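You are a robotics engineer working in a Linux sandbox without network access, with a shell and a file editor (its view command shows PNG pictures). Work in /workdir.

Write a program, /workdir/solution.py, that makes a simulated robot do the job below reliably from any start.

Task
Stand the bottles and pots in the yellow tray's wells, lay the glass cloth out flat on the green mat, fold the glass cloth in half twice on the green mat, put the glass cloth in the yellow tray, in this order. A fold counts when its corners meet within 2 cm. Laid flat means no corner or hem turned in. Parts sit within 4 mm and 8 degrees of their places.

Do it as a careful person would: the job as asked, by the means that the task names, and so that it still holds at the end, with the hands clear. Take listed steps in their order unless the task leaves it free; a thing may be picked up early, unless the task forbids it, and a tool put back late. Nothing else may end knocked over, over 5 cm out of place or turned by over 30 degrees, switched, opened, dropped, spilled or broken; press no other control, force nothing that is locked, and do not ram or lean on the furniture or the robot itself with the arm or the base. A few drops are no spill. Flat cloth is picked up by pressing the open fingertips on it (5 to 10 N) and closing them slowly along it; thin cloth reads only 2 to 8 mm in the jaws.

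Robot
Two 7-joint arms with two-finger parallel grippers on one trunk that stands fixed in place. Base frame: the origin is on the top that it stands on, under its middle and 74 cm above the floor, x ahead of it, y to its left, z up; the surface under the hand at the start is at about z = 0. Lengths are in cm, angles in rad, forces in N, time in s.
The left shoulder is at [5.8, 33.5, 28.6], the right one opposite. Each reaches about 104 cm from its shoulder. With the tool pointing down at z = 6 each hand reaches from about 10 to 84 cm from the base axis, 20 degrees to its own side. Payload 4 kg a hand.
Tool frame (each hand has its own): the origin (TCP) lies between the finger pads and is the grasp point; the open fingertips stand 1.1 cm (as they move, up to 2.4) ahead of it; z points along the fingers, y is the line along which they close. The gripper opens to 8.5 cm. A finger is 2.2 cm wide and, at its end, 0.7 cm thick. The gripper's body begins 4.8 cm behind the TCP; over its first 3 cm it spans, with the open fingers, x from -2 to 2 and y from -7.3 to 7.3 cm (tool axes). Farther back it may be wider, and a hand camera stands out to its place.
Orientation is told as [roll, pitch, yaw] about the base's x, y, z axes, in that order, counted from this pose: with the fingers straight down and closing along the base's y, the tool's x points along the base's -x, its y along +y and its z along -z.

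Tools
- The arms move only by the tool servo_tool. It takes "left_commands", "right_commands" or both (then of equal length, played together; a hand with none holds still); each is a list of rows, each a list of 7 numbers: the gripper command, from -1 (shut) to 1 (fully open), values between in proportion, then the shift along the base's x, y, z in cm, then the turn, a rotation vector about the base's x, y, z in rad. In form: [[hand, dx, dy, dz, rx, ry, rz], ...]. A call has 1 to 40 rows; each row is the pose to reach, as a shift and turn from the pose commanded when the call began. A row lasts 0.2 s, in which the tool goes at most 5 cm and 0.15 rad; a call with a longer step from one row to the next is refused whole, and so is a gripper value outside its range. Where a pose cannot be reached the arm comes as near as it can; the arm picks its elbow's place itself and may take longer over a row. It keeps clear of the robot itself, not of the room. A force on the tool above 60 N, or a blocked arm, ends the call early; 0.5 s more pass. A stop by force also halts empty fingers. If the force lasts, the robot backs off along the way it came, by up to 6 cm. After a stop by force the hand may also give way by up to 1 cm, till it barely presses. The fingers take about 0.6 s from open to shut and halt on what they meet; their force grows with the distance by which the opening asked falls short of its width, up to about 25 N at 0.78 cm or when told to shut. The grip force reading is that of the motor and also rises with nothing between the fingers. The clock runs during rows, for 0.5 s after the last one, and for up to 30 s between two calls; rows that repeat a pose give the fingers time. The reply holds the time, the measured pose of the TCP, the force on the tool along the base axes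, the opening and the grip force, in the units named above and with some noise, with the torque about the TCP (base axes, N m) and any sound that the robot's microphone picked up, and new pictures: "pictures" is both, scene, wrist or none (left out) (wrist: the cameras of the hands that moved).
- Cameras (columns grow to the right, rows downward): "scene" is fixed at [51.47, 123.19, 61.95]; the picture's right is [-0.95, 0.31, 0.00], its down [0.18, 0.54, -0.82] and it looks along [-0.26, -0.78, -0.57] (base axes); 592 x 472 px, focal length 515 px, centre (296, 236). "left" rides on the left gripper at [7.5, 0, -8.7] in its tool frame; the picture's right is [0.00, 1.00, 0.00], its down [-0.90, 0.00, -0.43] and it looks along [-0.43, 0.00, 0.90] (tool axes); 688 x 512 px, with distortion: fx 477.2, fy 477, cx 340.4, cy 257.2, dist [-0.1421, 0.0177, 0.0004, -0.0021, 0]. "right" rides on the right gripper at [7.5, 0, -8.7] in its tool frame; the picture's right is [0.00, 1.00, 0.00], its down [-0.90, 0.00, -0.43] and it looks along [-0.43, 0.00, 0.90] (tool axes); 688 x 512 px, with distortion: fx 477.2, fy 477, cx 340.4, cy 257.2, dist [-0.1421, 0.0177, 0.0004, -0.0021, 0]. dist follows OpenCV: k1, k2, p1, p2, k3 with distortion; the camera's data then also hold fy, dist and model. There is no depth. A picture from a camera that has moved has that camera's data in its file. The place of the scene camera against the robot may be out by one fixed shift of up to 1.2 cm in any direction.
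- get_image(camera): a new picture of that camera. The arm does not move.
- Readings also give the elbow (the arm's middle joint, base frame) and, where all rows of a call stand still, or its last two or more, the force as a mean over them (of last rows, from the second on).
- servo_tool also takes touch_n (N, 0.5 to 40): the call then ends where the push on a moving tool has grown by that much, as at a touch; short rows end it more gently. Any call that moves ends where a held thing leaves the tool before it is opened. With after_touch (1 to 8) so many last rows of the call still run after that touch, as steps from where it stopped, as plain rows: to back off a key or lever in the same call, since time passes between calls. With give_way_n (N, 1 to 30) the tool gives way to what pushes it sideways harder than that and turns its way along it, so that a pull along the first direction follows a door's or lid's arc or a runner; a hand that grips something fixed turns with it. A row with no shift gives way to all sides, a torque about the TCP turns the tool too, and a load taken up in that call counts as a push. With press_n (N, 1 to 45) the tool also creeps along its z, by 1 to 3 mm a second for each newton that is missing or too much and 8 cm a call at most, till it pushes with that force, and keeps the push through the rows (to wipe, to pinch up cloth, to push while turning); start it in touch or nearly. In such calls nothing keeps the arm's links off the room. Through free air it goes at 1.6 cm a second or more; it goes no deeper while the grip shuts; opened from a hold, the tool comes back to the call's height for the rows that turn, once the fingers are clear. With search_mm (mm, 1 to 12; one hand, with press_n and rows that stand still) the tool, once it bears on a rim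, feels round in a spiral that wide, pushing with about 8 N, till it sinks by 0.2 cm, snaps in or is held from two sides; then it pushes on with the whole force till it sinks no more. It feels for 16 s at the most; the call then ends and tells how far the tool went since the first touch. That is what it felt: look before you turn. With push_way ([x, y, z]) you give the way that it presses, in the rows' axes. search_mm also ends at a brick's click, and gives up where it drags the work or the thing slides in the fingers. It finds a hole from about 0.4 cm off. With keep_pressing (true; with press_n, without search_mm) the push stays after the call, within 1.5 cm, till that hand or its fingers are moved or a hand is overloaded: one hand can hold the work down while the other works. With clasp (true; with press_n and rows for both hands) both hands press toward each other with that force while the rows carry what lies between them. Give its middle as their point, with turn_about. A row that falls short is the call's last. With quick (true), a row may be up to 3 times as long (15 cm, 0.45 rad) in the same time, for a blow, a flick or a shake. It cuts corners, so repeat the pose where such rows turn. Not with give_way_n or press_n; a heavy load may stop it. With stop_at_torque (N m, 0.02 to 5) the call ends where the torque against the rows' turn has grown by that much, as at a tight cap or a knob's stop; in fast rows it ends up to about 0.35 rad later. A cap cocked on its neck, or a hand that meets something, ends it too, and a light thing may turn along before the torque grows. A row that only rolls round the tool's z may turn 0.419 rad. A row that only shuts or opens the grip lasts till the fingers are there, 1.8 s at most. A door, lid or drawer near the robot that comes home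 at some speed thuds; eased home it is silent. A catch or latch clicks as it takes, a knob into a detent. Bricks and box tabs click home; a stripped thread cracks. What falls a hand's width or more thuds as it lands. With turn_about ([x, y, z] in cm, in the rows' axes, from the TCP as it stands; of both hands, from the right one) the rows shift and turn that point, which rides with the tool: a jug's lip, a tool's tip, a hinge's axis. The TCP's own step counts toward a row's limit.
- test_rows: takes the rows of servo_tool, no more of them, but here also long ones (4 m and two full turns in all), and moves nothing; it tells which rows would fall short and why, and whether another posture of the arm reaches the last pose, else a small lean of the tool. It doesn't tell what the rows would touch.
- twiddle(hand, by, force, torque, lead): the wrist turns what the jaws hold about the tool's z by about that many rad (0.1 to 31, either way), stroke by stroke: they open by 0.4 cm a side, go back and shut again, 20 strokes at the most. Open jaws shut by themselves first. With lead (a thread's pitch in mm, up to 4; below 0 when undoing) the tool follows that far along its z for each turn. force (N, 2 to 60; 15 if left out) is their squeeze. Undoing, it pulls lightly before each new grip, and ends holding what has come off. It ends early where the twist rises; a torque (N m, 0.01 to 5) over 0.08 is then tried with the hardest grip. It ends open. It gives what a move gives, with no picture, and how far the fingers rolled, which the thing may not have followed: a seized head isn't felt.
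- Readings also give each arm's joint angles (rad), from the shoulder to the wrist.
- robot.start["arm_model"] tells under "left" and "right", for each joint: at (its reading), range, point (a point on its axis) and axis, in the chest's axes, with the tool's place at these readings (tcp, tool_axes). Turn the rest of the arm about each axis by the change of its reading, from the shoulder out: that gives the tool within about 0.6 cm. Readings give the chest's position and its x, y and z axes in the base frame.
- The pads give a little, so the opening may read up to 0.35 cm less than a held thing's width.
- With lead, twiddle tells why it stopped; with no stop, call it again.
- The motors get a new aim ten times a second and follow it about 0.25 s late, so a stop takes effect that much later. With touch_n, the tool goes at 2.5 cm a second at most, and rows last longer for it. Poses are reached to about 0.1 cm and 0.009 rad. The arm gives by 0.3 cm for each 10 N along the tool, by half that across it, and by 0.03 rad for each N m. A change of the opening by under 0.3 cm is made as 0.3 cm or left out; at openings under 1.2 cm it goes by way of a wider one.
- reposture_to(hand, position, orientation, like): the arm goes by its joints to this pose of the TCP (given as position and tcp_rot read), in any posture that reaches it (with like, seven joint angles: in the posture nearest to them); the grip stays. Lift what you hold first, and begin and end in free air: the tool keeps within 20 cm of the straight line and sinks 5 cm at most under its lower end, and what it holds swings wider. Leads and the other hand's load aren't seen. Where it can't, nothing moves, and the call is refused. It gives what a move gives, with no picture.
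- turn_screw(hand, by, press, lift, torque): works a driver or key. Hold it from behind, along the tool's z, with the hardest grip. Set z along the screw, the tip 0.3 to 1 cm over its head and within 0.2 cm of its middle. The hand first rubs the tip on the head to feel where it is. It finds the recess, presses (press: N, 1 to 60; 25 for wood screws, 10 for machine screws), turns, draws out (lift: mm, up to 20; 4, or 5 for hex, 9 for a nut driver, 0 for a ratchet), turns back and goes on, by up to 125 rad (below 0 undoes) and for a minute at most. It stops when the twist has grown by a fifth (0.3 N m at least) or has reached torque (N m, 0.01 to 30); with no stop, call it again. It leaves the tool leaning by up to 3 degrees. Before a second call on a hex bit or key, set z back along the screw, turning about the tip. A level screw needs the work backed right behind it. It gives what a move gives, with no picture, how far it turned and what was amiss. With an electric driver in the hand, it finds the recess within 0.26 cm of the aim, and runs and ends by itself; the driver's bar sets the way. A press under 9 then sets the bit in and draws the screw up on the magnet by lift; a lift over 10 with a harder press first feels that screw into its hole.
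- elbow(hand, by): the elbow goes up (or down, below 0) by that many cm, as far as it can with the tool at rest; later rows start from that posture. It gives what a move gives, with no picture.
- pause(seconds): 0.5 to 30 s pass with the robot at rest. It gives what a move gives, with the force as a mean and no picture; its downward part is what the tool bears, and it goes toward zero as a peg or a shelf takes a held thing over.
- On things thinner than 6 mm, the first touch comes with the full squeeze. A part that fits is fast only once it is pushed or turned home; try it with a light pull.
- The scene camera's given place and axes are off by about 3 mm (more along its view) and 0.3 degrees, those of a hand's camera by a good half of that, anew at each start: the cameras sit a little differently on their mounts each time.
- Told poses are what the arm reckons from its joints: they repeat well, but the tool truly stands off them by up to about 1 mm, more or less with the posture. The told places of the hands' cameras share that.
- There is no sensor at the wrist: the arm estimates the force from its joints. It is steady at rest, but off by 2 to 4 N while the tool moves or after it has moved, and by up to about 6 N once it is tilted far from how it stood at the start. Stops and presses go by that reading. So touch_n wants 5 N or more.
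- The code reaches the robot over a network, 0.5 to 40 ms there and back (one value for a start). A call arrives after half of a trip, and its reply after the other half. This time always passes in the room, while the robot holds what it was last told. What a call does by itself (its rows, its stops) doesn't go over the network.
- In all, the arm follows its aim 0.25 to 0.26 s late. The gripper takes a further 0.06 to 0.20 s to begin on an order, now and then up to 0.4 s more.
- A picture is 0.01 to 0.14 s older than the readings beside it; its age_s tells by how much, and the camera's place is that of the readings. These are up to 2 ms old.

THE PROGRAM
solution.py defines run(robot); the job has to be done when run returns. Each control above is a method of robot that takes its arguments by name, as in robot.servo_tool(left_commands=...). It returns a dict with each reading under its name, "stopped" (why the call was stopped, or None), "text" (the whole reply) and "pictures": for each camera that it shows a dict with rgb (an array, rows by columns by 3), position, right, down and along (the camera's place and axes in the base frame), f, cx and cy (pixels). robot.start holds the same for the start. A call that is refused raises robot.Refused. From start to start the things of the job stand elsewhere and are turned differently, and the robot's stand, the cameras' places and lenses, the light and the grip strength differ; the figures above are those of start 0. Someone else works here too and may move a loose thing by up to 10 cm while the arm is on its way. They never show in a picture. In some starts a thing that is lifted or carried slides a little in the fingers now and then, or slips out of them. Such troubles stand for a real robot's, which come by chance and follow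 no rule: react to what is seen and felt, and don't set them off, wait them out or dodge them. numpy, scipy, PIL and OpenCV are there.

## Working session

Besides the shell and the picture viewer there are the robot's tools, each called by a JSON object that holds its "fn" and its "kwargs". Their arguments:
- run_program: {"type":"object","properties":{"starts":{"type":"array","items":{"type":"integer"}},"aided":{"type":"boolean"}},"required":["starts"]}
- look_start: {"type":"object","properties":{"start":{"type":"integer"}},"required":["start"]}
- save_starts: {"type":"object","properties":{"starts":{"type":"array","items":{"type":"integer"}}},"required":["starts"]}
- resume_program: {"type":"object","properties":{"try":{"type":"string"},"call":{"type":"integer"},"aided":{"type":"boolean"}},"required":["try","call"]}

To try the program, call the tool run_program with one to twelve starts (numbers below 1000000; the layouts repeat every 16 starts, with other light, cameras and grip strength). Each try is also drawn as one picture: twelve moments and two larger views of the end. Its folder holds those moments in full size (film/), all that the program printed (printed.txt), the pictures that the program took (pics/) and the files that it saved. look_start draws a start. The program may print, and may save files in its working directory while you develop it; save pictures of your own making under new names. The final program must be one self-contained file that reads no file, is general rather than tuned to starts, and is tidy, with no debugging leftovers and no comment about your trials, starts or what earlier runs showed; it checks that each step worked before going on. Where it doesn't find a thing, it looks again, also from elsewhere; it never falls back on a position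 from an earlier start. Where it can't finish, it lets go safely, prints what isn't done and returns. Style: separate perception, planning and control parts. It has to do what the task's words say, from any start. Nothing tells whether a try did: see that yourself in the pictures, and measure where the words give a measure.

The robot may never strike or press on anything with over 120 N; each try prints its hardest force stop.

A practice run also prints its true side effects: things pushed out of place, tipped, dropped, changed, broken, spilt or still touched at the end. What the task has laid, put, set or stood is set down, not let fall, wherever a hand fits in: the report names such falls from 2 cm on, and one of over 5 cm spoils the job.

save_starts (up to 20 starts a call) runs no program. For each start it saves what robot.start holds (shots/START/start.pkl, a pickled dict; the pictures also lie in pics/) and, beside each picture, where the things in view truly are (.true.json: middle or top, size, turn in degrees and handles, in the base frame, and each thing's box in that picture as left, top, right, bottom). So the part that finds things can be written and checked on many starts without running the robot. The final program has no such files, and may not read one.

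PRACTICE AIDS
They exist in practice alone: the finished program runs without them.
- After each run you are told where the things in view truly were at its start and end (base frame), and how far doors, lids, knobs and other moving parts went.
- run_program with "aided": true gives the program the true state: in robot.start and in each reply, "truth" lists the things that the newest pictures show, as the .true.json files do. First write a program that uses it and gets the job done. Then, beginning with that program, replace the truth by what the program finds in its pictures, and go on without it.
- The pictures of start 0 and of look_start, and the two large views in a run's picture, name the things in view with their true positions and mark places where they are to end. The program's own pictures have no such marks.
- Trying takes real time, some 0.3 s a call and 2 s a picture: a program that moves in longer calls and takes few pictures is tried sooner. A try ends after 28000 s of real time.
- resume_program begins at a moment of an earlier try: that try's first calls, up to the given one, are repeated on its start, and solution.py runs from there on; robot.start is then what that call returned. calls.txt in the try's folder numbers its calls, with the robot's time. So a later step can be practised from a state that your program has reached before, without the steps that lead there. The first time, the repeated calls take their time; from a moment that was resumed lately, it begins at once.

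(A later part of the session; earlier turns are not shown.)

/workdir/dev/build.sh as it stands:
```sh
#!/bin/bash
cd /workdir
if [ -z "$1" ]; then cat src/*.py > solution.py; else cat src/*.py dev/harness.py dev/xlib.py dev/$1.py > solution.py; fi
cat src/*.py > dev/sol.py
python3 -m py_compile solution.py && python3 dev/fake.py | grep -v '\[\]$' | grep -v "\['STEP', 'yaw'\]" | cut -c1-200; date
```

```bash
cd /workdir; dev/build.sh; wc -l solution.py src/*; cd dev; python3 lg2.py '068*' | fold -w 250 | head -300
```

```text
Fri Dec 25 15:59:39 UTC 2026
  2158 solution.py
    74 src/10_head.py
   127 src/20_geometry.py
   319 src/30_perception.py
   108 src/35_cloth_perception.py
   312 src/40_planning.py
   501 src/50_cloth_planning.py
   164 src/60_control.py
   252 src/70_job_containers.py
   268 src/80_job_cloth.py
    33 src/90_run.py
  4316 total
068_start32 !the resin bottle is no longer where it sto !a hand did not get there (out of reach) !a hand did not get there (out of reach) !a hand did not get there (out of reach) !a hand did not get there (out of reach) !a hand did not get there (out
 of reach) !a hand did not get there (stopped in row 4 !a hand did not get there (out of reach) !a hand did not get there (stopped in row 1 !reposture_to it found no way there !the left arm found no way !reposture_to it found no way there !the left a
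rm found no way !reposture_to it found no way there !the left arm found no way !reposture_to it found no way there !the left arm found no way !reposture_to it found no way there !the left arm found no way !reposture_to it found no way there !the left
 arm found no way !reposture_to it found no way there !the left arm found no way !reposture_to it found no way there !the left arm found no way !reposture_to it found no way there !the left arm found no way !reposture_to it found no way there !the le
ft arm found no way !reposture_to it found no way there !the left arm found no way !reposture_to it found no way there !the left arm found no way
068_start33 T196 | v25 A249 pair(3/4) r1.3>h2 p39/23 | v28 A420 pair(4/3) r2.6>h-1 p23/21 | v31 A783 pair(3/3) r4.1>h0 p21/23 | v34 A946 hem(4/3) r4.8>h2 p13/21 <slip> LOST5/21 | v37 A362 pair(diag 3/7) r4.0>h-1 p21/81 | v40 A502 hem(4/4) r6.3>h2 p21
/23 | v43 A978 hem(4/3) r6.8>M0 p21/13 <slip> LOST21/0 | v46 A908 31.3x31.3 m2.3 b4/1/28/24 F0 slide | v48 A969 31.4x31.0 m1.5 b3/9/5/18 F0 iron(41,26) | v50 A991 31.5x31.6 m0.8 b4/2/3/12 F0 slide | v52 A974 31.5x31.1 m1.5 b5/4/3/20 F0 iron(17,48) | 
v54 A999 31.6x31.6 m0.3 b5/3/3/-1 F0 o2 o9[1,11] o-0 o3 crimp(42,25) | v60 A1000 31.6x31.6 m0.3 b5/5/4/-1 F0 slide | v62 A987 31.5x31.3 m0.4 b4/6/3/1 F0 o2 o1 o-1 o2 crease r0.0>M0 p21/21 | v69 A505 15.9x31.8 m0.2 b0/4/2/3 F1 g0.5 slide | v71 A456 31
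.7x15.9 m0.2 b2/2/2/3 F1 g0.8 edge[0.21,0.21] ELBOW-9 ELBOW-10 | v72 A259 16.1x16.1 m0.3 b4/2/3/4 F2 g0.5 slide | v75 A210 15.8x16.2 m0.3 b4/4/2/4 F2 g0.5 edge[0.44] | v77 A245 15.8x15.5 m0.2 b3/2/4/3 F2 g0.5 done
068_start34 T193 | v25 A287 pair(3/1) r-0.0>h2 p20/48 | v28 A272 pair(3/4) r2.8>h0 p20/48 | v31 A763 x2 hem(4/3) r5.1>h-1 p17/20 | v34 A957 x1 hem(3/4) r2.7>M0 p28/39 | v37 A953 31.0x31.6 m2.5 b36/2/11/4 x1 hem(3/2) r2.7>M0 p25/39 | v40 A937 x2 hem(4
/3) r4.9>h2 p0/20 p20 | v43 A877 hem(2/3) r2.3>M0 p20/31 | v47 A883 28.2x31.4 m2.4 b19/-0/9/22 hem(4/4) r6.9>h2 p0/39 p76 | v50 A940 pair(4/2) r3.5>h-1 p31/25 | v53 A935 31.1x30.8 m2.5 b36/3/22/22 x1 hem(2/4) r1.9>h0 p39/64 | v56 A903 x1 hem(1/4) r1.
9>h0 p31/20 | v59 A940 pair(4/2) r2.1>h-1 p25/25 | v62 A943 pair(2/3) r1.4>h0 p36/28 | v65 A949 hem(3/3) r5.1>h2 p0/20 p0 LOST0/20 !the cloth is not in the fingers | v68 A962 pair(4/1) r-0.4>h-1 p39/53 | v71 A866 single(3) r-2.4>h1 p25 | v73 A683 pai
r(4/12) r0.6>h2 p25/20 | v76 A684 pair(3/2) r3.8>h0 p20/31 | v79 A941 hem(4/5) r2.2>M0 p17/87 | v82 A806 x1 hem(3/2) r4.3>h1 p28/36 | v85 A869 hem(3/3) r4.6>M0 p20/20 | v88 A980 31.4x31.5 m0.9 b6/8/11/9 F0 iron(38,52) | v90 A988 31.5x31.5 m0.9 b6/7/6
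/10 F0 iron(15,50) | v92 A993 31.6x31.6 m0.7 b9/8/7/-0 F0 iron(17,28) | v95 A977 31.5x31.6 m0.5 b3/7/6/0 F0 slide | v97 A969 31.1x31.3 m0.8 b6/6/10/-1 F0 o9[11,14] o2 o2[8,5] o2 crimp(15,27) | v103 A998 31.6x31.7 m0.6 b3/9/6/1 F0 iron(39,26) | v105 A
993 31.7x31.5 m0.7 b4/2/9/-0 F0 o10[7,15] o-1 o3 o2 hem(3/3) r6.9>M0 p20/76 not done:
068_start35 T197 | v25 A293 pair(3/1) r0.1>h0 p64/40 | v28 A435 pair(4/3) r5.3>h2 p24/11 p4 LOST24/4 !the cloth is not in the fingers | v31 A444 hem(3/4) r6.2>h2 p24/29 | v34 A880 hem(3/3) r5.2>M0 p20/20 | v37 A989 31.4x31.7 m1.1 b2/15/2/6 F0 iron(39
,25) | v39 A994 31.6x31.5 m0.4 b2/3/2/6 F0 slide | v41 A982 31.5x31.3 m0.7 b4/3/1/8 F0 o2 o10[1,12] o1 o4[10,7] crimp(41,26) | v47 A990 31.5x31.5 m0.6 b3/7/2/8 F0 o4 o9[2,11] o1 o3[8,7] hem(3/3) r6.8>M0 p29/20 | v55 A984 31.2x31.7 m0.9 b10/3/4/2 F0 s
lide <slip> | v57 A974 31.4x31.2 m1.0 b12/4/2/4 F0 iron(15,29) | v60 A973 31.4x31.6 m0.5 b2/3/2/5 F0 slide | v62 A984 31.3x31.5 m0.5 b5/2/2/7 F0 o1 o11[-1,12] o2 o2[8,6] crimp(40,26) | v68 A1004 31.6x31.8 m0.4 b5/4/3/4 F0 o1 o5 o1 o2 crease r0.0>M0 p
20/20 | v75 A502 15.8x31.8 m0.2 b3/3/3/4 F1 g0.4 slide | v77 A460 31.7x15.9 m0.3 b3/2/1/4 F1 g1.2 slide <slip> | v79 A455 31.7x15.8 m0.3 b3/2/1/4 F1 g1.2 edge[0.24,0.2] ELBOW-10 ELBOW-9 | v80 A260 16.0x16.3 m0.6 b6/2/3/4 F2 g1.1 ELBOW-11 slide | v83 
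A213 15.8x16.3 m0.6 b6/4/2/4 F2 g1.0 edge[0.53] | v85 A249 16.0x15.6 m0.3 b4/5/3/3 F2 g0.9 done
068_start36 T188 | v25 A403 single(3) r-1.6>h-1 p23 | v27 A364 pair(4/2) r0.5>h2 p44/44 | v30 A401 pair(3/4) r3.4>h0 p44/23 | v33 A673 pair(4/3) r4.2>h1 REF !the right arm found no way | v34 A672 pair(4/3) r4.1>h1 p29/21 | v37 A971 hem(4/3) r6.9>M0 p
21/21 | v41 A959 30.8x31.7 m1.7 b21/15/4/10 F0 iron(14,28) | v44 A972 31.6x31.6 m1.2 b3/14/4/14 F0 slide <slip> | v46 A982 31.4x31.6 m1.0 b3/15/3/14 F0 iron(40,27) | v48 A994 31.5x31.6 m0.8 b2/5/4/11 F0 slide | v50 A989 31.4x31.6 m0.8 b4/7/5/11 F0 ir
on(16,50) | v52 A1000 31.6x31.7 m0.3 b3/5/4/3 F0 o1 o2 o0 o-0 crease r0.0>M0 p21/21 | v59 A503 15.8x31.8 m0.3 b4/3/4/3 F1 g0.5 slide | v61 A460 31.7x15.8 m0.3 b3/3/0/4 F1 g1.1 slide | v63 A455 31.7x15.8 m0.3 b3/2/1/4 F1 g1.2 edge[0.21,0.21] ELBOW-10 
ELBOW-10 | v64 A257 16.0x16.2 m0.5 b8/2/3/4 F2 g0.8 ELBOW-11 slide | v67 A210 15.8x16.2 m0.5 b7/4/3/4 F2 g0.8 edge[0.44] | v69 A244 15.8x15.4 m0.3 b3/4/3/2 F2 g0.6 done
068_start37 !the pigment pot is no longer where it stoo T210 | v28 A280 pair(3/4) r2.0>h0 p65/25 | v31 A534 x1 hem(4/3) r6.4>h1 p29/22 REF | v34 A774 29.3x26.8 m1.3 b13/3/17/0 hem(3/2) r2.4>M0 p22/32 | v37 A888 28.6x31.6 m1.7 b18/13/1/16 hem(4/3) r6.
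6>h1 p25/25 | v40 A904 30.4x29.6 m1.5 b16/13/15/7 hem(4/3) r1.9>M0 p43/22 <slip> LOST22/7 | v43 A399 x2 single(0) r0.7>h-1 p36 | v45 A394 pair(3/3) r1.0>h0 p40/40 | v48 A535 pair(3/9) r3.1>h0 p32/65 <slip> | v51 A635 pair(4/3) r4.3>h2 p25/25 | v54 A9
41 30.2x31.3 m1.9 b9/27/3/22 hem(4/4) r1.9>M0 p22/29 | v57 A946 30.7x31.4 m2.1 b24/3/10/3 F0 slide | v59 A956 30.9x31.3 m2.4 b27/2/9/0 F0 iron(15,26) | v61 A965 31.2x31.3 m1.8 b24/2/9/2 F0 iron(39,47) | v63 A976 31.3x31.4 m1.7 b22/3/3/-0 F0 o2[21,4] 
o1 o-0 o3 crimp(14,25) | v69 A987 31.4x31.6 m1.6 b24/3/3/1 F0 slide <slip> | v71 A982 31.5x31.4 m1.9 b26/4/3/-0 F0 o5[48,4] o2 o-1 o4[2,10] x2 hem(3/4) r6.8>h1 p14/29 | v78 A975 31.1x31.5 m1.7 b6/21/-2/24 F0 x1 hem(4/4) r4.7>h1 p29/25 | v81 A962 31.5
x31.4 m2.3 b-1/32/1/29 F0 hem(2/3) r2.6>M0 p83/25 | v85 A980 31.2x31.7 m1.8 b-1/11/2/25 F0 slide <slip> | v87 A966 31.4x31.3 m1.8 b-0/23/1/26 F0 iron(40,26) | v89 A951 31.7x31.6 m1.7 b-1/14/3/24 F0 slide | v91 A973 31.2x31.5 m1.9 b-1/11/1/27 F0 iron(
16,47) <slip> | v94 A981 31.5x31.6 m1.5 b-0/11/1/21 F0 slide <slip> | v96 A974 31.5x31.4 m1.6 b-0/20/1/23 F0 o1 o0[16,4] o7[3,13] o6[42,4] crimp(41,24) | v102 A975 31.5x31.5 m1.7 b0/24/1/22 F0 o2 o0[21,4] o7[2,13] o7[40,4] crimp(41,50) | v108 A973 31
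.5x31.4 m1.6 b0/23/7/22 F0 o3 o0[20,4] o6[8,12] o7[40,4] crimp(41,50) | v114 A975 31.4x31.6 m1.7 b-1/24/3/22 F0 o2 o-1[21,4] o5[5,10] o8[39,4] crimp(16,50) | v121 A988 31.6x31.6 m1.6 b1/12/3/24 F0 slide not done:
068_start38 T218 | v26 A334 pair(4/9) r-1.2>h0 p26/19 | v29 A461 pair(3/3) r4.4>h2 p26/26 | v32 A845 x1 hem(4/4) r5.0>h1 p26/26 | v35 A971 30.9x31.4 m0.9 b12/4/6/4 F0 x1 hem(4/4) r4.1>M0 p38/26 | v38 A1001 31.5x31.8 m0.6 b8/5/5/-2 F0 o2[7,11] o-0 o9[
5,13] o1 crimp(41,51) | v44 A994 31.5x31.8 m1.6 b7/6/22/-2 F0 o3[8,11] o-1 o4[18,6] o1 crimp(41,51) | v50 A992 31.5x31.8 m2.0 b8/5/28/-2 F0 o3[7,11] o1 o4[25,4] o1 hem(3/4) r6.8>M0 p19/26 | v57 A992 31.3x31.8 m0.8 b7/6/12/2 F0 iron(40,52) | v59 A998 
31.4x31.8 m0.7 b6/6/4/2 F0 o4[6,12] o-1 o5 o-2 crease r0.0>M0 p19/35 | v66 A506 15.8x32.0 m0.4 b4/7/3/2 F1 g0.8 slide <slip> | v68 A446 31.7x15.9 m0.3 b4/2/2/4 F1 g1.0 slide | v70 A452 31.7x15.9 m0.2 b3/2/3/4 F1 g0.8 edge[0.19,0.19] | v71 A254 16.0x1
5.9 m0.3 b3/1/4/3 F2 g2.0 ELBOW-10 slide | v74 A204 15.8x16.0 m0.2 b2/2/3/3 F2 g2.0 edge[0.61] | v76 A238 15.6x15.3 m0.3 b2/2/2/4 F2 g2.5 done
068_start39 T196 | v25 A258 pair(diag 4/2) r1.5>h2 p25/25 | v28 A663 pair(3/3) r4.0>h0 p25/25 | v31 A919 hem(3/4) r5.3>h2 p25/25 | v34 A989 31.3x31.6 m2.2 b1/-1/9/11 F0 hem(4/2) r6.4>M0 p14/22 | v37 A986 31.5x31.4 m0.5 b5/2/7/4 F0 slide | v39 A980 31
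.4x31.3 m0.6 b6/1/7/7 F0 o15[17,20] o-0 o3 o2 crimp(15,26) | v45 A991 31.5x31.5 m0.5 b5/1/7/5 F0 o1 o0 o1 o4 crease r0.0>M0 p32/22 | v52 A507 16.0x31.8 m0.3 b1/3/5/1 F1 g0.9 slide | v54 A458 31.7x15.9 m0.4 b0/2/3/6 F1 g1.0 edge[0.22,0.25] ELBOW-9 | v
55 A257 16.0x16.1 m0.4 b6/2/3/3 F2 g1.0 ELBOW-11 slide | v58 A211 15.8x16.2 m0.4 b5/2/2/4 F2 g0.9 edge[0.47] | v60 A246 15.8x15.6 m0.4 b2/4/2/2 F2 g0.8 done
068_start40 T197 | v25 A253 pair(diag 4/2) r1.5>h2 p19/56 | v28 A424 pair(3/3) r2.0>h1 p19/84 | v31 A684 pair(3/3) r2.2>h0 p19/15 | v34 A985 hem(3/3) r2.5>M0 p19/53 | v38 A953 x1 hem(4/4) r6.9>h1 p19/19 | v41 A954 hem(3/3) r4.3>M0 p19/0 p15 | v45 A97
5 31.1x31.6 m1.2 b0/9/-1/16 F0 slide <slip> | v47 A968 31.2x31.2 m1.1 b2/9/0/17 F0 iron(40,23) | v49 A985 31.4x31.5 m0.9 b0/4/-1/14 F0 iron(16,44) | v51 A984 31.4x31.4 m0.9 b2/2/-1/13 F0 o3 o3 o0 o6[18,4] crimp(14,46) | v57 A390 x3 single(4) r1.3>h1 
p28 | v59 A468 pair(4/4) r3.8>h0 p71/19 | v62 A830 hem(4/3) r4.8>M0 p47/19 | v66 A934 30.4x31.2 m2.4 b3/6/5/33 x1 hem(4/4) r6.8>h-1 p19/19 | v69 A946 hem(4/4) r5.4>M0 p12/19 p19 | v72 A970 31.2x31.5 m1.2 b11/3/17/7 F0 iron(16,22) | v74 A983 31.4x31.5
 m1.2 b-1/2/16/7 F0 slide | v76 A976 31.3x31.4 m1.3 b0/3/19/8 F0 iron(39,45) | v78 A989 31.4x31.6 m0.5 b-1/3/7/8 F0 o3 o2 o0 o6[7,11] crease r0.0>M0 p19/19 | v85 A502 15.8x31.7 m0.5 b1/3/7/1 F1 g0.3 slide <slip> | v87 A453 31.7x15.8 m0.6 b1/2/2/8 F1 
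g1.0 edge[0.19,0.25] ELBOW-10 ELBOW-10 | v88 A255 15.9x16.0 m0.3 b2/3/1/3 F2 g1.2 slide | v91 A205 15.8x15.9 m0.2 b2/2/1/4 F2 g1.0 edge[0.47] | v93 A248 15.9x15.7 m0.2 b3/1/2/1 F2 g0.9 done
068_start41 T193 | v25 A222 x1 pair(diag 3/3) r-2.2>h2 !the cloth is no longer where it lay | v28 A221 single(3) r0.0>h1 p23 | v30 A468 pair(5/4) r0.4>h0 p20/20 | v33 A856 hem(3/3) r6.9>h2 p16/20 | v36 A968 hem(4/3) r6.7>M0 p23/20 | v39 A973 31.1x31.
5 m1.1 b10/5/-1/15 F0 iron(15,29) | v41 A978 31.4x31.4 m1.2 b0/6/-1/17 F0 slide <slip> | v43 A974 31.3x31.3 m1.4 b0/6/-1/19 F0 iron(16,50) <slip> | v46 A988 31.6x31.6 m1.0 b1/4/-0/14 F0 slide | v48 A988 31.6x31.4 m1.1 b1/5/-0/15 F0 o1 o1 o-0 o2[24,4]
 crimp(15,52) | v54 A994 31.7x31.4 m1.2 b1/5/0/17 F0 slide | v56 A988 31.6x31.4 m1.3 b2/5/-0/18 F0 o-0 o1 o0 o-1[27,4] x2 hem(2/4) r4.0>M0 p20/0 p8 LOST20/8 !the cloth is not in the fingers | v63 A992 31.5x31.6 m1.3 b5/7/-0/18 F0 iron(15,51) | v65 A9
99 31.6x31.7 m0.3 b5/5/1/5 F0 slide | v67 A992 31.6x31.4 m0.4 b6/5/1/6 F0 o-0 o2 o-1 o0 crease r0.0>M0 p20/20 | v74 A505 15.9x31.9 m0.3 b0/5/1/4 F1 g0.5 slide <slip> | v76 A458 31.7x15.9 m0.2 b4/2/2/2 F1 g0.7 slide <slip> | v78 A455 31.7x15.9 m0.2 b3
/2/3/2 F1 g0.8 edge[0.23,0.2] ELBOW-9 ELBOW-9 | v79 A255 15.9x16.1 m0.3 b5/1/2/4 F2 g0.8 ELBOW-11 slide | v82 A206 15.8x16.1 m0.3 b4/3/2/3 F2 g0.6 edge[0.6] | v84 A244 15.8x15.5 m0.2 b3/3/2/2 F2 g0.5 done
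068_start42 T226 | v26 A238 pair(2/3) r2.4>h-1 p100/32 ELBOW-11 | v29 A714 x1 hem(4/3) r6.7>h1 p20/24 | v32 A971 31.5x31.1 m1.6 b-2/22/3/10 F0 x1 hem(4/3) r4.5>h0 p24/16 | v35 A933 31.7x31.6 m0.9 b6/1/7/9 F0 hem(4/2) r4.3>M0 p20/29 | v38 A945 30.6x31
.6 m1.8 b20/7/3/18 F0 slide <slip> | v40 A972 30.8x31.5 m1.5 b19/4/0/6 F0 slide <slip> | v42 A958 31.7x31.5 m1.8 b22/3/3/6 F0 slide <slip> | v44 A959 31.7x31.5 m1.8 b22/4/2/6 F0 iron(17,23) | v46 A971 31.7x31.5 m0.8 b9/6/2/8 F0 hem(4/2) r5.2>M0 p20/2
9 <slip> LOST20/0 !the cloth is not in the fingers | v49 A959 31.1x31.6 m1.2 b16/6/3/7 F0 slide <slip> | v51 A959 30.6x31.5 m1.2 b16/4/3/8 F0 slide | v53 A944 31.7x31.6 m1.2 b17/5/4/9 F0 iron(17,23) | v55 A954 31.7x31.6 m0.9 b12/7/3/9 F0 iron(15,47) 
<slip> | v58 A962 31.5x31.5 m1.3 b14/6/4/2 F0 slide <slip> | v60 A961 31.7x31.3 m1.0 b14/6/1/1 F0 hem(3/3) r5.0>M0 p20/12 p20 | v64 A979 31.2x31.7 m0.9 b9/5/2/2 F0 slide | v66 A969 31.7x31.5 m0.9 b11/6/2/3 F0 slide <slip> | v68 A972 31.7x31.5 m0.8 b1
0/6/3/3 F0 slide <slip> | v70 A971 31.7x31.5 m0.8 b10/6/2/3 F0 hem(3/4) r4.9>M0 p24/40 | v74 A860 hem(3/4) r6.8>h1 p32/16 | v77 A964 31.4x31.0 m1.3 b4/2/7/10 F0 hem(3/3) r6.3>M0 p24/29 | v81 A975 31.1x31.7 m0.8 b11/8/2/1 F0 slide <slip> | v83 A969 31
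.7x31.5 m1.2 b15/3/4/2 F0 iron(17,23) | v85 A974 31.7x31.4 m0.8 b9/4/4/2 F0 slide <slip> | v87 A970 31.7x31.4 m0.8 b9/3/4/2 F0 slide | v89 A969 31.7x31.3 m0.8 b9/3/3/2 F0 hem(3/4) r4.9>M0 p20/24 | v93 A987 31.7x31.8 m0.6 b3/8/3/7 F0 slide <slip> | v9
5 A980 31.7x31.6 m0.5 b5/6/3/8 F0 slide <slip> not done:
068_start43 T214 | v26 A243 pair(4/3) r0.2>h2 p24/24 | v29 A402 pair(2/4) r2.3>h-1 p48/35 | v32 A568 pair(4/3) r5.1>h0 p19/24 | v35 A877 30.6x28.7 m1.6 b13/-0/14/1 x3 hem(3/3) r4.6>h-1 p24/19 | v38 A950 hem(3/4) r4.9>M0 p24/13 <slip> LOST24/0 | v41 A
488 x4 single(4) r1.2>h1 p0 p8 LOST8 !the cloth is not in the fingers | v43 A516 x6 single(7) r-2.4>h1 p32 | v45 A506 hem(3/4) r5.3>h2 p29/16 | v48 A465 pair(5/4) r4.1>h2 p80/19 | v51 A417 single(3) r4.0>h-1 p45 | v53 A509 pair(4/4) r3.6>h2 p32/19 <s
lip> | v56 A498 pair(4/3) r3.6>h-1 p19/48 | v59 A589 pair(diag 3/4) r5.2>h2 p24/19 | v62 A963 30.7x31.5 m1.3 b5/5/10/16 F0 x1 hem(4/3) r6.6>h1 p19/29 | v65 A959 x1 hem(2/4) r3.7>h0 p56/24 | v68 A970 30.9x31.7 m1.4 b-3/17/5/14 F0 x2 hem(4/2) r4.1>h-1 
p16/19 LOST0/19 !the cloth is not in the fingers | v71 A942 x1 hem(4/3) r2.8>M0 p16/32 <slip> LOST0/24 | v74 A463 pair(2/5) r2.4>h1 p29/40 | v77 A479 single(3) r3.3>h1 p32 | v79 A430 pair(5/3) r3.3>h2 <stopped in row 10 (left hand): the force on the>
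 p96/91 | v82 A694 pair(4/3) r2.0>h0 p19/19 | v85 A937 30.6x31.2 m2.2 b31/4/15/9 F0 pair(4/3) r6.3>h-1 p29/32 | v88 A919 31.1x29.8 m1.4 b20/3/12/13 hem(4/4) r5.0>M0 p24/24 | v92 A968 31.1x31.4 m1.3 b18/11/5/10 F0 slide | v94 A970 31.2x31.3 m1.1 b16/1
0/4/12 F0 iron(15,29) | v96 A978 31.3x31.5 m0.9 b-2/12/4/12 F0 slide <slip> | v98 A973 31.3x31.3 m1.1 b1/11/3/13 F0 iron(39,27) | v100 A981 31.4x31.4 m1.0 b1/4/4/12 F0 iron(16,50) not done:
```

```bash
cd /workdir; cat src/10_head.py src/20_geometry.py src/60_control.py src/90_run.py
```

```text
"""Packs the hull repair kit.

The bottles and pots go into the yellow tray's wells; the glass cloth is spread on the green mat,
folded in half twice and laid in the tray.

Parts: the kit's measures, geometry, perception, planning, control, and the job that joins them.
Lengths are in cm, angles in rad, places in the robot's base frame. A pose is (position, axes).
"""
from collections import namedtuple
from contextlib import suppress
from dataclasses import dataclass
from itertools import permutations, product

import cv2
import numpy as np
from scipy.ndimage import gaussian_filter1d
from scipy.optimize import least_squares
from scipy.spatial.distance import cdist
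from scipy.spatial.transform import Rotation

# ======================================================================================
# The kit and the hands
# ======================================================================================

HANDS = ('left', 'right')
OPEN = 8.5
FINGER_HALF_WIDTH = 1.1
FINGER_END = 0.7
CAMERA_MOUNT = np.array([7.5, 0.0, -8.7])
CAMERA_PITCH = np.arctan2(0.43, 0.903)

MAT_SIDE = 41.6
MAT_TOP = 0.3
CLOTH_SIDE = 31.2
FOLDED_SIZES = ((31.5, 31.5), (15.8, 31.7), (15.9, 16.0))   # of the outline, by the number of folds

# The wall stands so far behind the mat's middle, and the instruction board leans back before it.
WALL_BEHIND_MAT = 43.0
BOARD_WIDTH, BOARD_HEIGHT, BOARD_SLOPE = 42.0, 26.5, 0.94

# The tray's own x runs from its wells toward its recess.
TRAY_SIZE = np.array([28.8, 21.6])
TRAY_TOP = 2.4
TRAY_FLOOR = 0.4
RECESS_AT = np.array([3.6, 0.0])
RECESS_SIDE = 19.6


@dataclass(frozen=True)
class Container:
    name: str
    radius: float        # of the body
    shoulder: float      # height at which the body ends
    cap_radius: float
    height: float
    grip_height: float   # where the pads take it
    grip_width: float
    hue: tuple           # log(red / green) and log(blue / green) of the body, less those of white
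    well_at: tuple       # in the tray's own frame
    well_radius: float


CONTAINERS = (
    Container('resin bottle', 2.1, 6.0, 1.3, 8.2, 4.4, 4.2, (0.74, -1.13), (-10.8, -7.9), 2.25),
    Container('hardener bottle', 1.3, 4.8, 0.9, 6.5, 3.6, 2.6, (1.38, -0.32), (-10.8, -3.0), 1.45),
    Container('pigment pot', 1.6, 3.1, 1.7, 4.1, 3.6, 3.4, (0.52, 0.8), (-10.8, 1.5), 1.75),
    Container('gel coat pot', 2.5, 3.6, 2.6, 4.7, 3.9, 5.2, (-0.45, 0.68), (-10.8, 7.3), 2.65),
)


class Trouble(Exception):
    """A step did not work out; the caller looks again and tries anew."""


# ======================================================================================
# Geometry
# ======================================================================================

X, Y, UP = np.eye(3)
FINGERS_DOWN = np.diag([-1.0, 1.0, -1.0])
SQUARE = np.array([(-0.5, -0.5), (0.5, -0.5), (0.5, 0.5), (-0.5, 0.5)])


def norm(v):
    return np.linalg.norm(v, axis=-1)


def unit(v):
    v = np.asarray(v, float)
    return v / (np.linalg.norm(v) + 1e-12)


def wrap(angle):
    return (angle + np.pi) % (2 * np.pi) - np.pi


def heading(v):
    return np.arctan2(v[1], v[0])


def direction(angle):
    return np.array([np.cos(angle), np.sin(angle)])


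def left_of(v):
    return np.array([-v[1], v[0]])


def cross2(a, b):
    return a[..., 0] * b[..., 1] - a[..., 1] * b[..., 0]


def at(xy, z=0.0):
    return np.array([xy[0], xy[1], z], float)


def turn(axis, angle):
    return Rotation.from_rotvec(unit(axis) * angle).as_matrix()


def turn_between(start, end):
    return Rotation.from_matrix(end @ start.T).as_rotvec()


def blend(start, end, share):
    """The pose that share of the way from one pose to another."""
    return start[0] + share * (end[0] - start[0]), Rotation.from_rotvec(share * turn_between(start[1], end[1])).as_matrix() @ start[1]


def nearest_rotation(matrix):
    u, _, vt = np.linalg.svd(matrix)
    return u @ vt


def hand_axes(yaw, lean=0.0):
    """Fingers down, closing across the heading yaw. The camera is on the side opposite to that
    heading; a positive lean swings the fingertips toward the camera's side."""
    return turn(UP, yaw) @ turn(Y, lean) @ FINGERS_DOWN


def reaching_axes(way, slope, side):
    """Fingers that point along the heading way and down by the slope, one above the other. The camera
    is to their left (side 1) or right (side -1)."""
    along, aside = at(np.cos(slope) * direction(way), -np.sin(slope)), side * at(left_of(direction(way)))
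    return np.column_stack([aside, np.cross(along, aside), along])


def fingertip_reach(opening):
    """How far the fingertips stand ahead of the TCP."""
    return 2.4 - 1.3 * (max(opening - 0.9, 0.0) / 7.6) ** 2


def camera_over(xy, height, yaw, slant):
    """The tool's pose from which its camera sees xy in mid picture, slant away from the vertical."""
    axes = hand_axes(yaw, CAMERA_PITCH - slant)
    eye = at(xy - direction(yaw) * height * np.tan(slant), height)
    return eye - axes @ CAMERA_MOUNT, axes


@dataclass
class Frame:
    """A place and a heading on the bench."""
    origin: np.ndarray
    yaw: float

    @property
    def axes(self):
        return np.array([direction(self.yaw), left_of(direction(self.yaw))])

    def to_base(self, local):
        return self.origin + np.asarray(local, float) @ self.axes

    def to_local(self, xy):
        return (np.asarray(xy, float)[..., :2] - self.origin) @ self.axes.T


def box_distance(local, half):
    """Signed distance from a box with the given half sizes."""
    d = np.abs(local) - half
    return norm(np.maximum(d, 0)) + np.minimum(d.max(-1), 0)


def segment_distance(points, a, b):
    a, b = np.asarray(a, float), np.asarray(b, float)
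    t = np.clip((points - a) @ (b - a) / ((b - a) @ (b - a) + 1e-12), 0, 1)
    return norm(points - a - t[..., None] * (b - a))


def fit_line(points):
    """A point on the best line, its direction from first to last point, and the worst misfit."""
    centre = points.mean(0)
    along = np.linalg.svd(points - centre, full_matrices=False)[2][0]
    if along @ (points[-1] - points[0]) < 0:
        along = -along
    return centre, along, np.abs(cross2(points - centre, along)).max()


def lines_meet(p, d, q, e):
    return p + d * cross2(q - p, e) / (cross2(d, e) + 1e-9)


# ======================================================================================
# Control
# ======================================================================================

ROW_TIME = 0.2


def grip_command(opening):
    return float(np.clip(2 * opening / OPEN - 1, -1, 1))


class Rig:
    """The robot: moves in absolute poses, and pictures with the robot's own parts masked."""

    def __init__(self, robot):
        self.robot, self.state = robot, robot.start
        self.arms = {hand: Arm(robot.start, hand) for hand in HANDS}
        self.room = Room(self.arms)
        self.aim = {hand: self.pose(hand) for hand in HANDS}
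        self.asked = {hand: 0.0 if self.opening(hand) < 1 else self.opening(hand) for hand in HANDS}
        self.mount_error = {hand: np.zeros(6) for hand in HANDS}
        self.mat_colour = dict.fromkeys(HANDS, USUAL_MAT_COLOUR)

    def pose(self, hand):
        axes = Rotation.from_euler('xyz', self.state[hand + '_tcp_rot']).as_matrix() @ FINGERS_DOWN
        return np.array(self.state[hand + '_position'], float), axes

    def joints(self, hand):
        return np.array(self.state[hand + '_joint angles'], float)

    def opening(self, hand):
        return float(self.state[hand + '_opening'])

    def look(self, hand, target=None):
        """A picture in which the robot is masked, but for the parts that lie beyond the target."""
        view = View(self.robot.get_image(camera=hand)['pictures'][hand], self.mount_error[hand])
        view.hide(placed(finger_balls(self.opening(hand)) + [0, 0, 0, 0.2], self.pose(hand)))
        for name, arm in self.arms.items():
            view.hide(arm.column_balls(), np.inf if target is None else norm(target - view.eye))
            view.hide(arm.link_balls(self.joints(name)) if name == hand else arm.balls(self.joints(name), self.opening(name)))
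        green = view.green_colour()
        if green is not None:
            self.mat_colour[hand] = green
        view.balance(self.mat_colour[hand])
        return view

    def send(self, rows, **options):
        """One call: rows is {hand: [(pose, opening), ...]}. Tells whether it ran to its end."""
        commands = {hand + '_commands': [[grip_command(opening), *map(float, pose[0] - self.aim[hand][0]),
                                          *map(float, turn_between(self.aim[hand][1], pose[1]))]
                                         for pose, opening in steps] for hand, steps in rows.items()}
        try:
            self.state = self.robot.servo_tool(**commands, **options)
        except self.robot.Refused as why:
            raise Trouble(f'a move was refused ({why})')
        arrived = not self.state['stopped']
        for hand, steps in rows.items():
            goal, self.asked[hand] = steps[-1]
            position, axes = self.pose(hand)
            miss = norm(position - goal[0])
            if 'press_n' not in options and (miss > 0.8 or norm(turn_between(axes, goal[1])) > 0.06):
                arrived = False
            self.aim[hand] = goal if arrived and miss < 0.15 else (position, axes)
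        return arrived

    def play(self, rows, **options):
        """Any number of rows, in as many calls as they need."""
        while len(next(iter(rows.values()))):
            count = min(40, *[sum(np.cumprod([norm(turn_between(self.aim[hand][1], pose[1])) < 2.6 for pose, _ in steps]))
                              for hand, steps in rows.items()])
            if not self.send({hand: steps[:count] for hand, steps in rows.items()}, **options):
                return False
            rows = {hand: steps[count:] for hand, steps in rows.items()}
        return True

    def try_move(self, paths, speed=20.0, opening=None, **options):
        """Moves each hand through its poses, all hands in step. Tells whether they arrived."""
        rows, now = {hand: [] for hand in paths}, dict(self.aim)
        for goals in zip(*paths.values()):
            legs = {hand: (now[hand], goal) for hand, goal in zip(paths, goals)}
            count = max(len(between(*leg, speed * ROW_TIME, 0.13)) for leg in legs.values())
            for hand, (start, goal) in legs.items():
                rows[hand] += [(blend(start, goal, share), self.asked[hand] if opening is None else opening)
                               for share in np.arange(1, count + 1) / count]
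                now[hand] = goal
        return self.play(rows, **options)

    def move(self, paths, speed=20.0, opening=None, **options):
        if not self.try_move(paths, speed, opening, **options):
            raise Trouble(f'a hand did not get there ({self.state["stopped"] or "out of reach"})')

    def shift(self, hands, by, speed=20.0, opening=None):
        self.move({hand: [(self.aim[hand][0] + by, self.aim[hand][1])] for hand in hands}, speed, opening)

    def fingers(self, hands, openings, **options):
        """Takes the fingers through the openings, one to a row, with the hands at rest."""
        return self.send({hand: [(self.aim[hand], opening) for opening in openings] for hand in hands}, **options)

    def ease(self, goals, opening):
        """Takes the hands to their nearby goals and the fingers to the opening, in step."""
        shares = np.r_[np.linspace(0, 1, 9)[1:], 1, 1]
        return self.send({hand: [(blend(self.aim[hand], goal, s), (1 - s) * self.asked[hand] + s * opening) for s in shares]
                          for hand, goal in goals.items()})

    def rise(self, hand, opening=None):
        if self.aim[hand][0][2] < SAFE_HEIGHT - 1:
            self.try_move({hand: [at_safe_height(self.aim[hand])]}, opening=opening)

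    def roll(self, hand, by):
        """A quick start on a swing that turns the wrist far, as far as the elbow keeps clear."""
        position, axes = self.aim[hand]
        for share in (1.0, 0.6):
            poses = [(position, axes @ turn(UP, step)) for step in np.linspace(0, share * by, 2 + int(abs(share * by) / 0.21))[1:]]
            if self.room.postures_along(hand, poses, self.joints(hand)):
                with suppress(Trouble):
                    self.play({hand: [(pose, self.asked[hand]) for pose in poses]})
                return

    def swing_is_clear(self, hand, start, end):
        other = HANDS[hand == HANDS[0]]
        return self.room.swing_is_clear(hand, start, end, self.arms[other].balls(self.joints(other), self.opening(other)))

    def way_is_clear(self, hand, pose):
        joints = self.arms[hand].posture(at_safe_height(pose))
        return joints is not None and self.swing_is_clear(hand, self.joints(hand), joints)

    def reposture(self, hand, joints):
        """One leg of a swing; by plain rows where the robot finds no way of its own."""
        arm, now = self.arms[hand], self.joints(hand)
        position, axes = arm.forward(joints)[0]
        angles = Rotation.from_matrix(axes @ FINGERS_DOWN).as_euler('xyz')
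        try:
            self.state = self.robot.reposture_to(hand=hand, position=position.tolist(), orientation=angles.tolist(), like=joints.tolist())
            self.aim[hand] = self.pose(hand)
        except self.robot.Refused:
            if self.swing_is_clear(hand, now, joints):
                self.try_move({hand: [arm.forward(step)[0] for step in np.linspace(now, joints, 9)[1:]]})
        if norm(self.aim[hand][0] - position) > 1:
            raise Trouble(f'the {hand} arm found no way')

    def swing(self, hand, joints):
        """Goes straight to a posture, in legs that keep the tool near a straight line."""
        arm, now = self.arms[hand], self.joints(hand)
        rolled = np.r_[now[:6], joints[6]]
        if abs(joints[6] - now[6]) > 1 and self.swing_is_clear(hand, now, rolled) and self.swing_is_clear(hand, rolled, joints):
            self.roll(hand, (joints[6] - now[6]) * np.sign(arm.pivots[6] @ arm.tool[1][:, 2]))
        for step in np.linspace(self.joints(hand), joints, 2 + int(np.abs(joints - now)[:6].max() / 1.2))[1:]:
            self.reposture(hand, step)

    def travel(self, hand, pose, opening=OPEN, joints=None):
        """Takes a hand up, over by its joints, and down to the pose. With no opening it keeps its grip."""
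        high = at_safe_height(pose)
        joints = self.arms[hand].posture(high) if joints is None else joints
        if joints is None:
            raise Trouble(f'the {hand} arm cannot reach {np.round(pose[0])}')
        self.rise(hand)
        if not self.swing_is_clear(hand, self.joints(hand), joints):
            for end in (self.joints(hand), joints):
                self.swing(hand, np.r_[0.6 * end[0], 0.25, 0, 1.4, 0, 1.2, end[6]])
        self.swing(hand, joints)
        if pose[0][2] < high[0][2] or (opening is not None and abs(self.opening(hand) - opening) > 0.3):
            self.move({hand: [pose]}, opening=opening)




# ======================================================================================
# The job as a whole
# ======================================================================================

def persist(step, recover, tries):
    """Repeats a step till it tells that it is done."""
    for _ in range(tries):
        try:
            if step():
                return True
        except Trouble as trouble:
            print(f'{trouble}; looking again')
            try:
                recover()
            except Trouble as trouble:
                print(trouble)
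    return False


def run(robot):
    scout = Scout(Rig(robot))
    packer, folder = Packer(scout), Folder(scout)
    stages = [('finding the mat and the tray', scout.look_round, 4),
              ('standing the bottles and pots in their wells', packer.advance, 24),
              ('spreading, folding and stowing the cloth', folder.advance, 90),
              ('checking the wells once more', packer.advance, 8)]
    for done, (_, step, tries) in enumerate(stages):
        if not persist(step, packer.recover, tries):
            print('not done:', '; '.join(stage[0] for stage in stages[done:]))
            return
    print('done')
```

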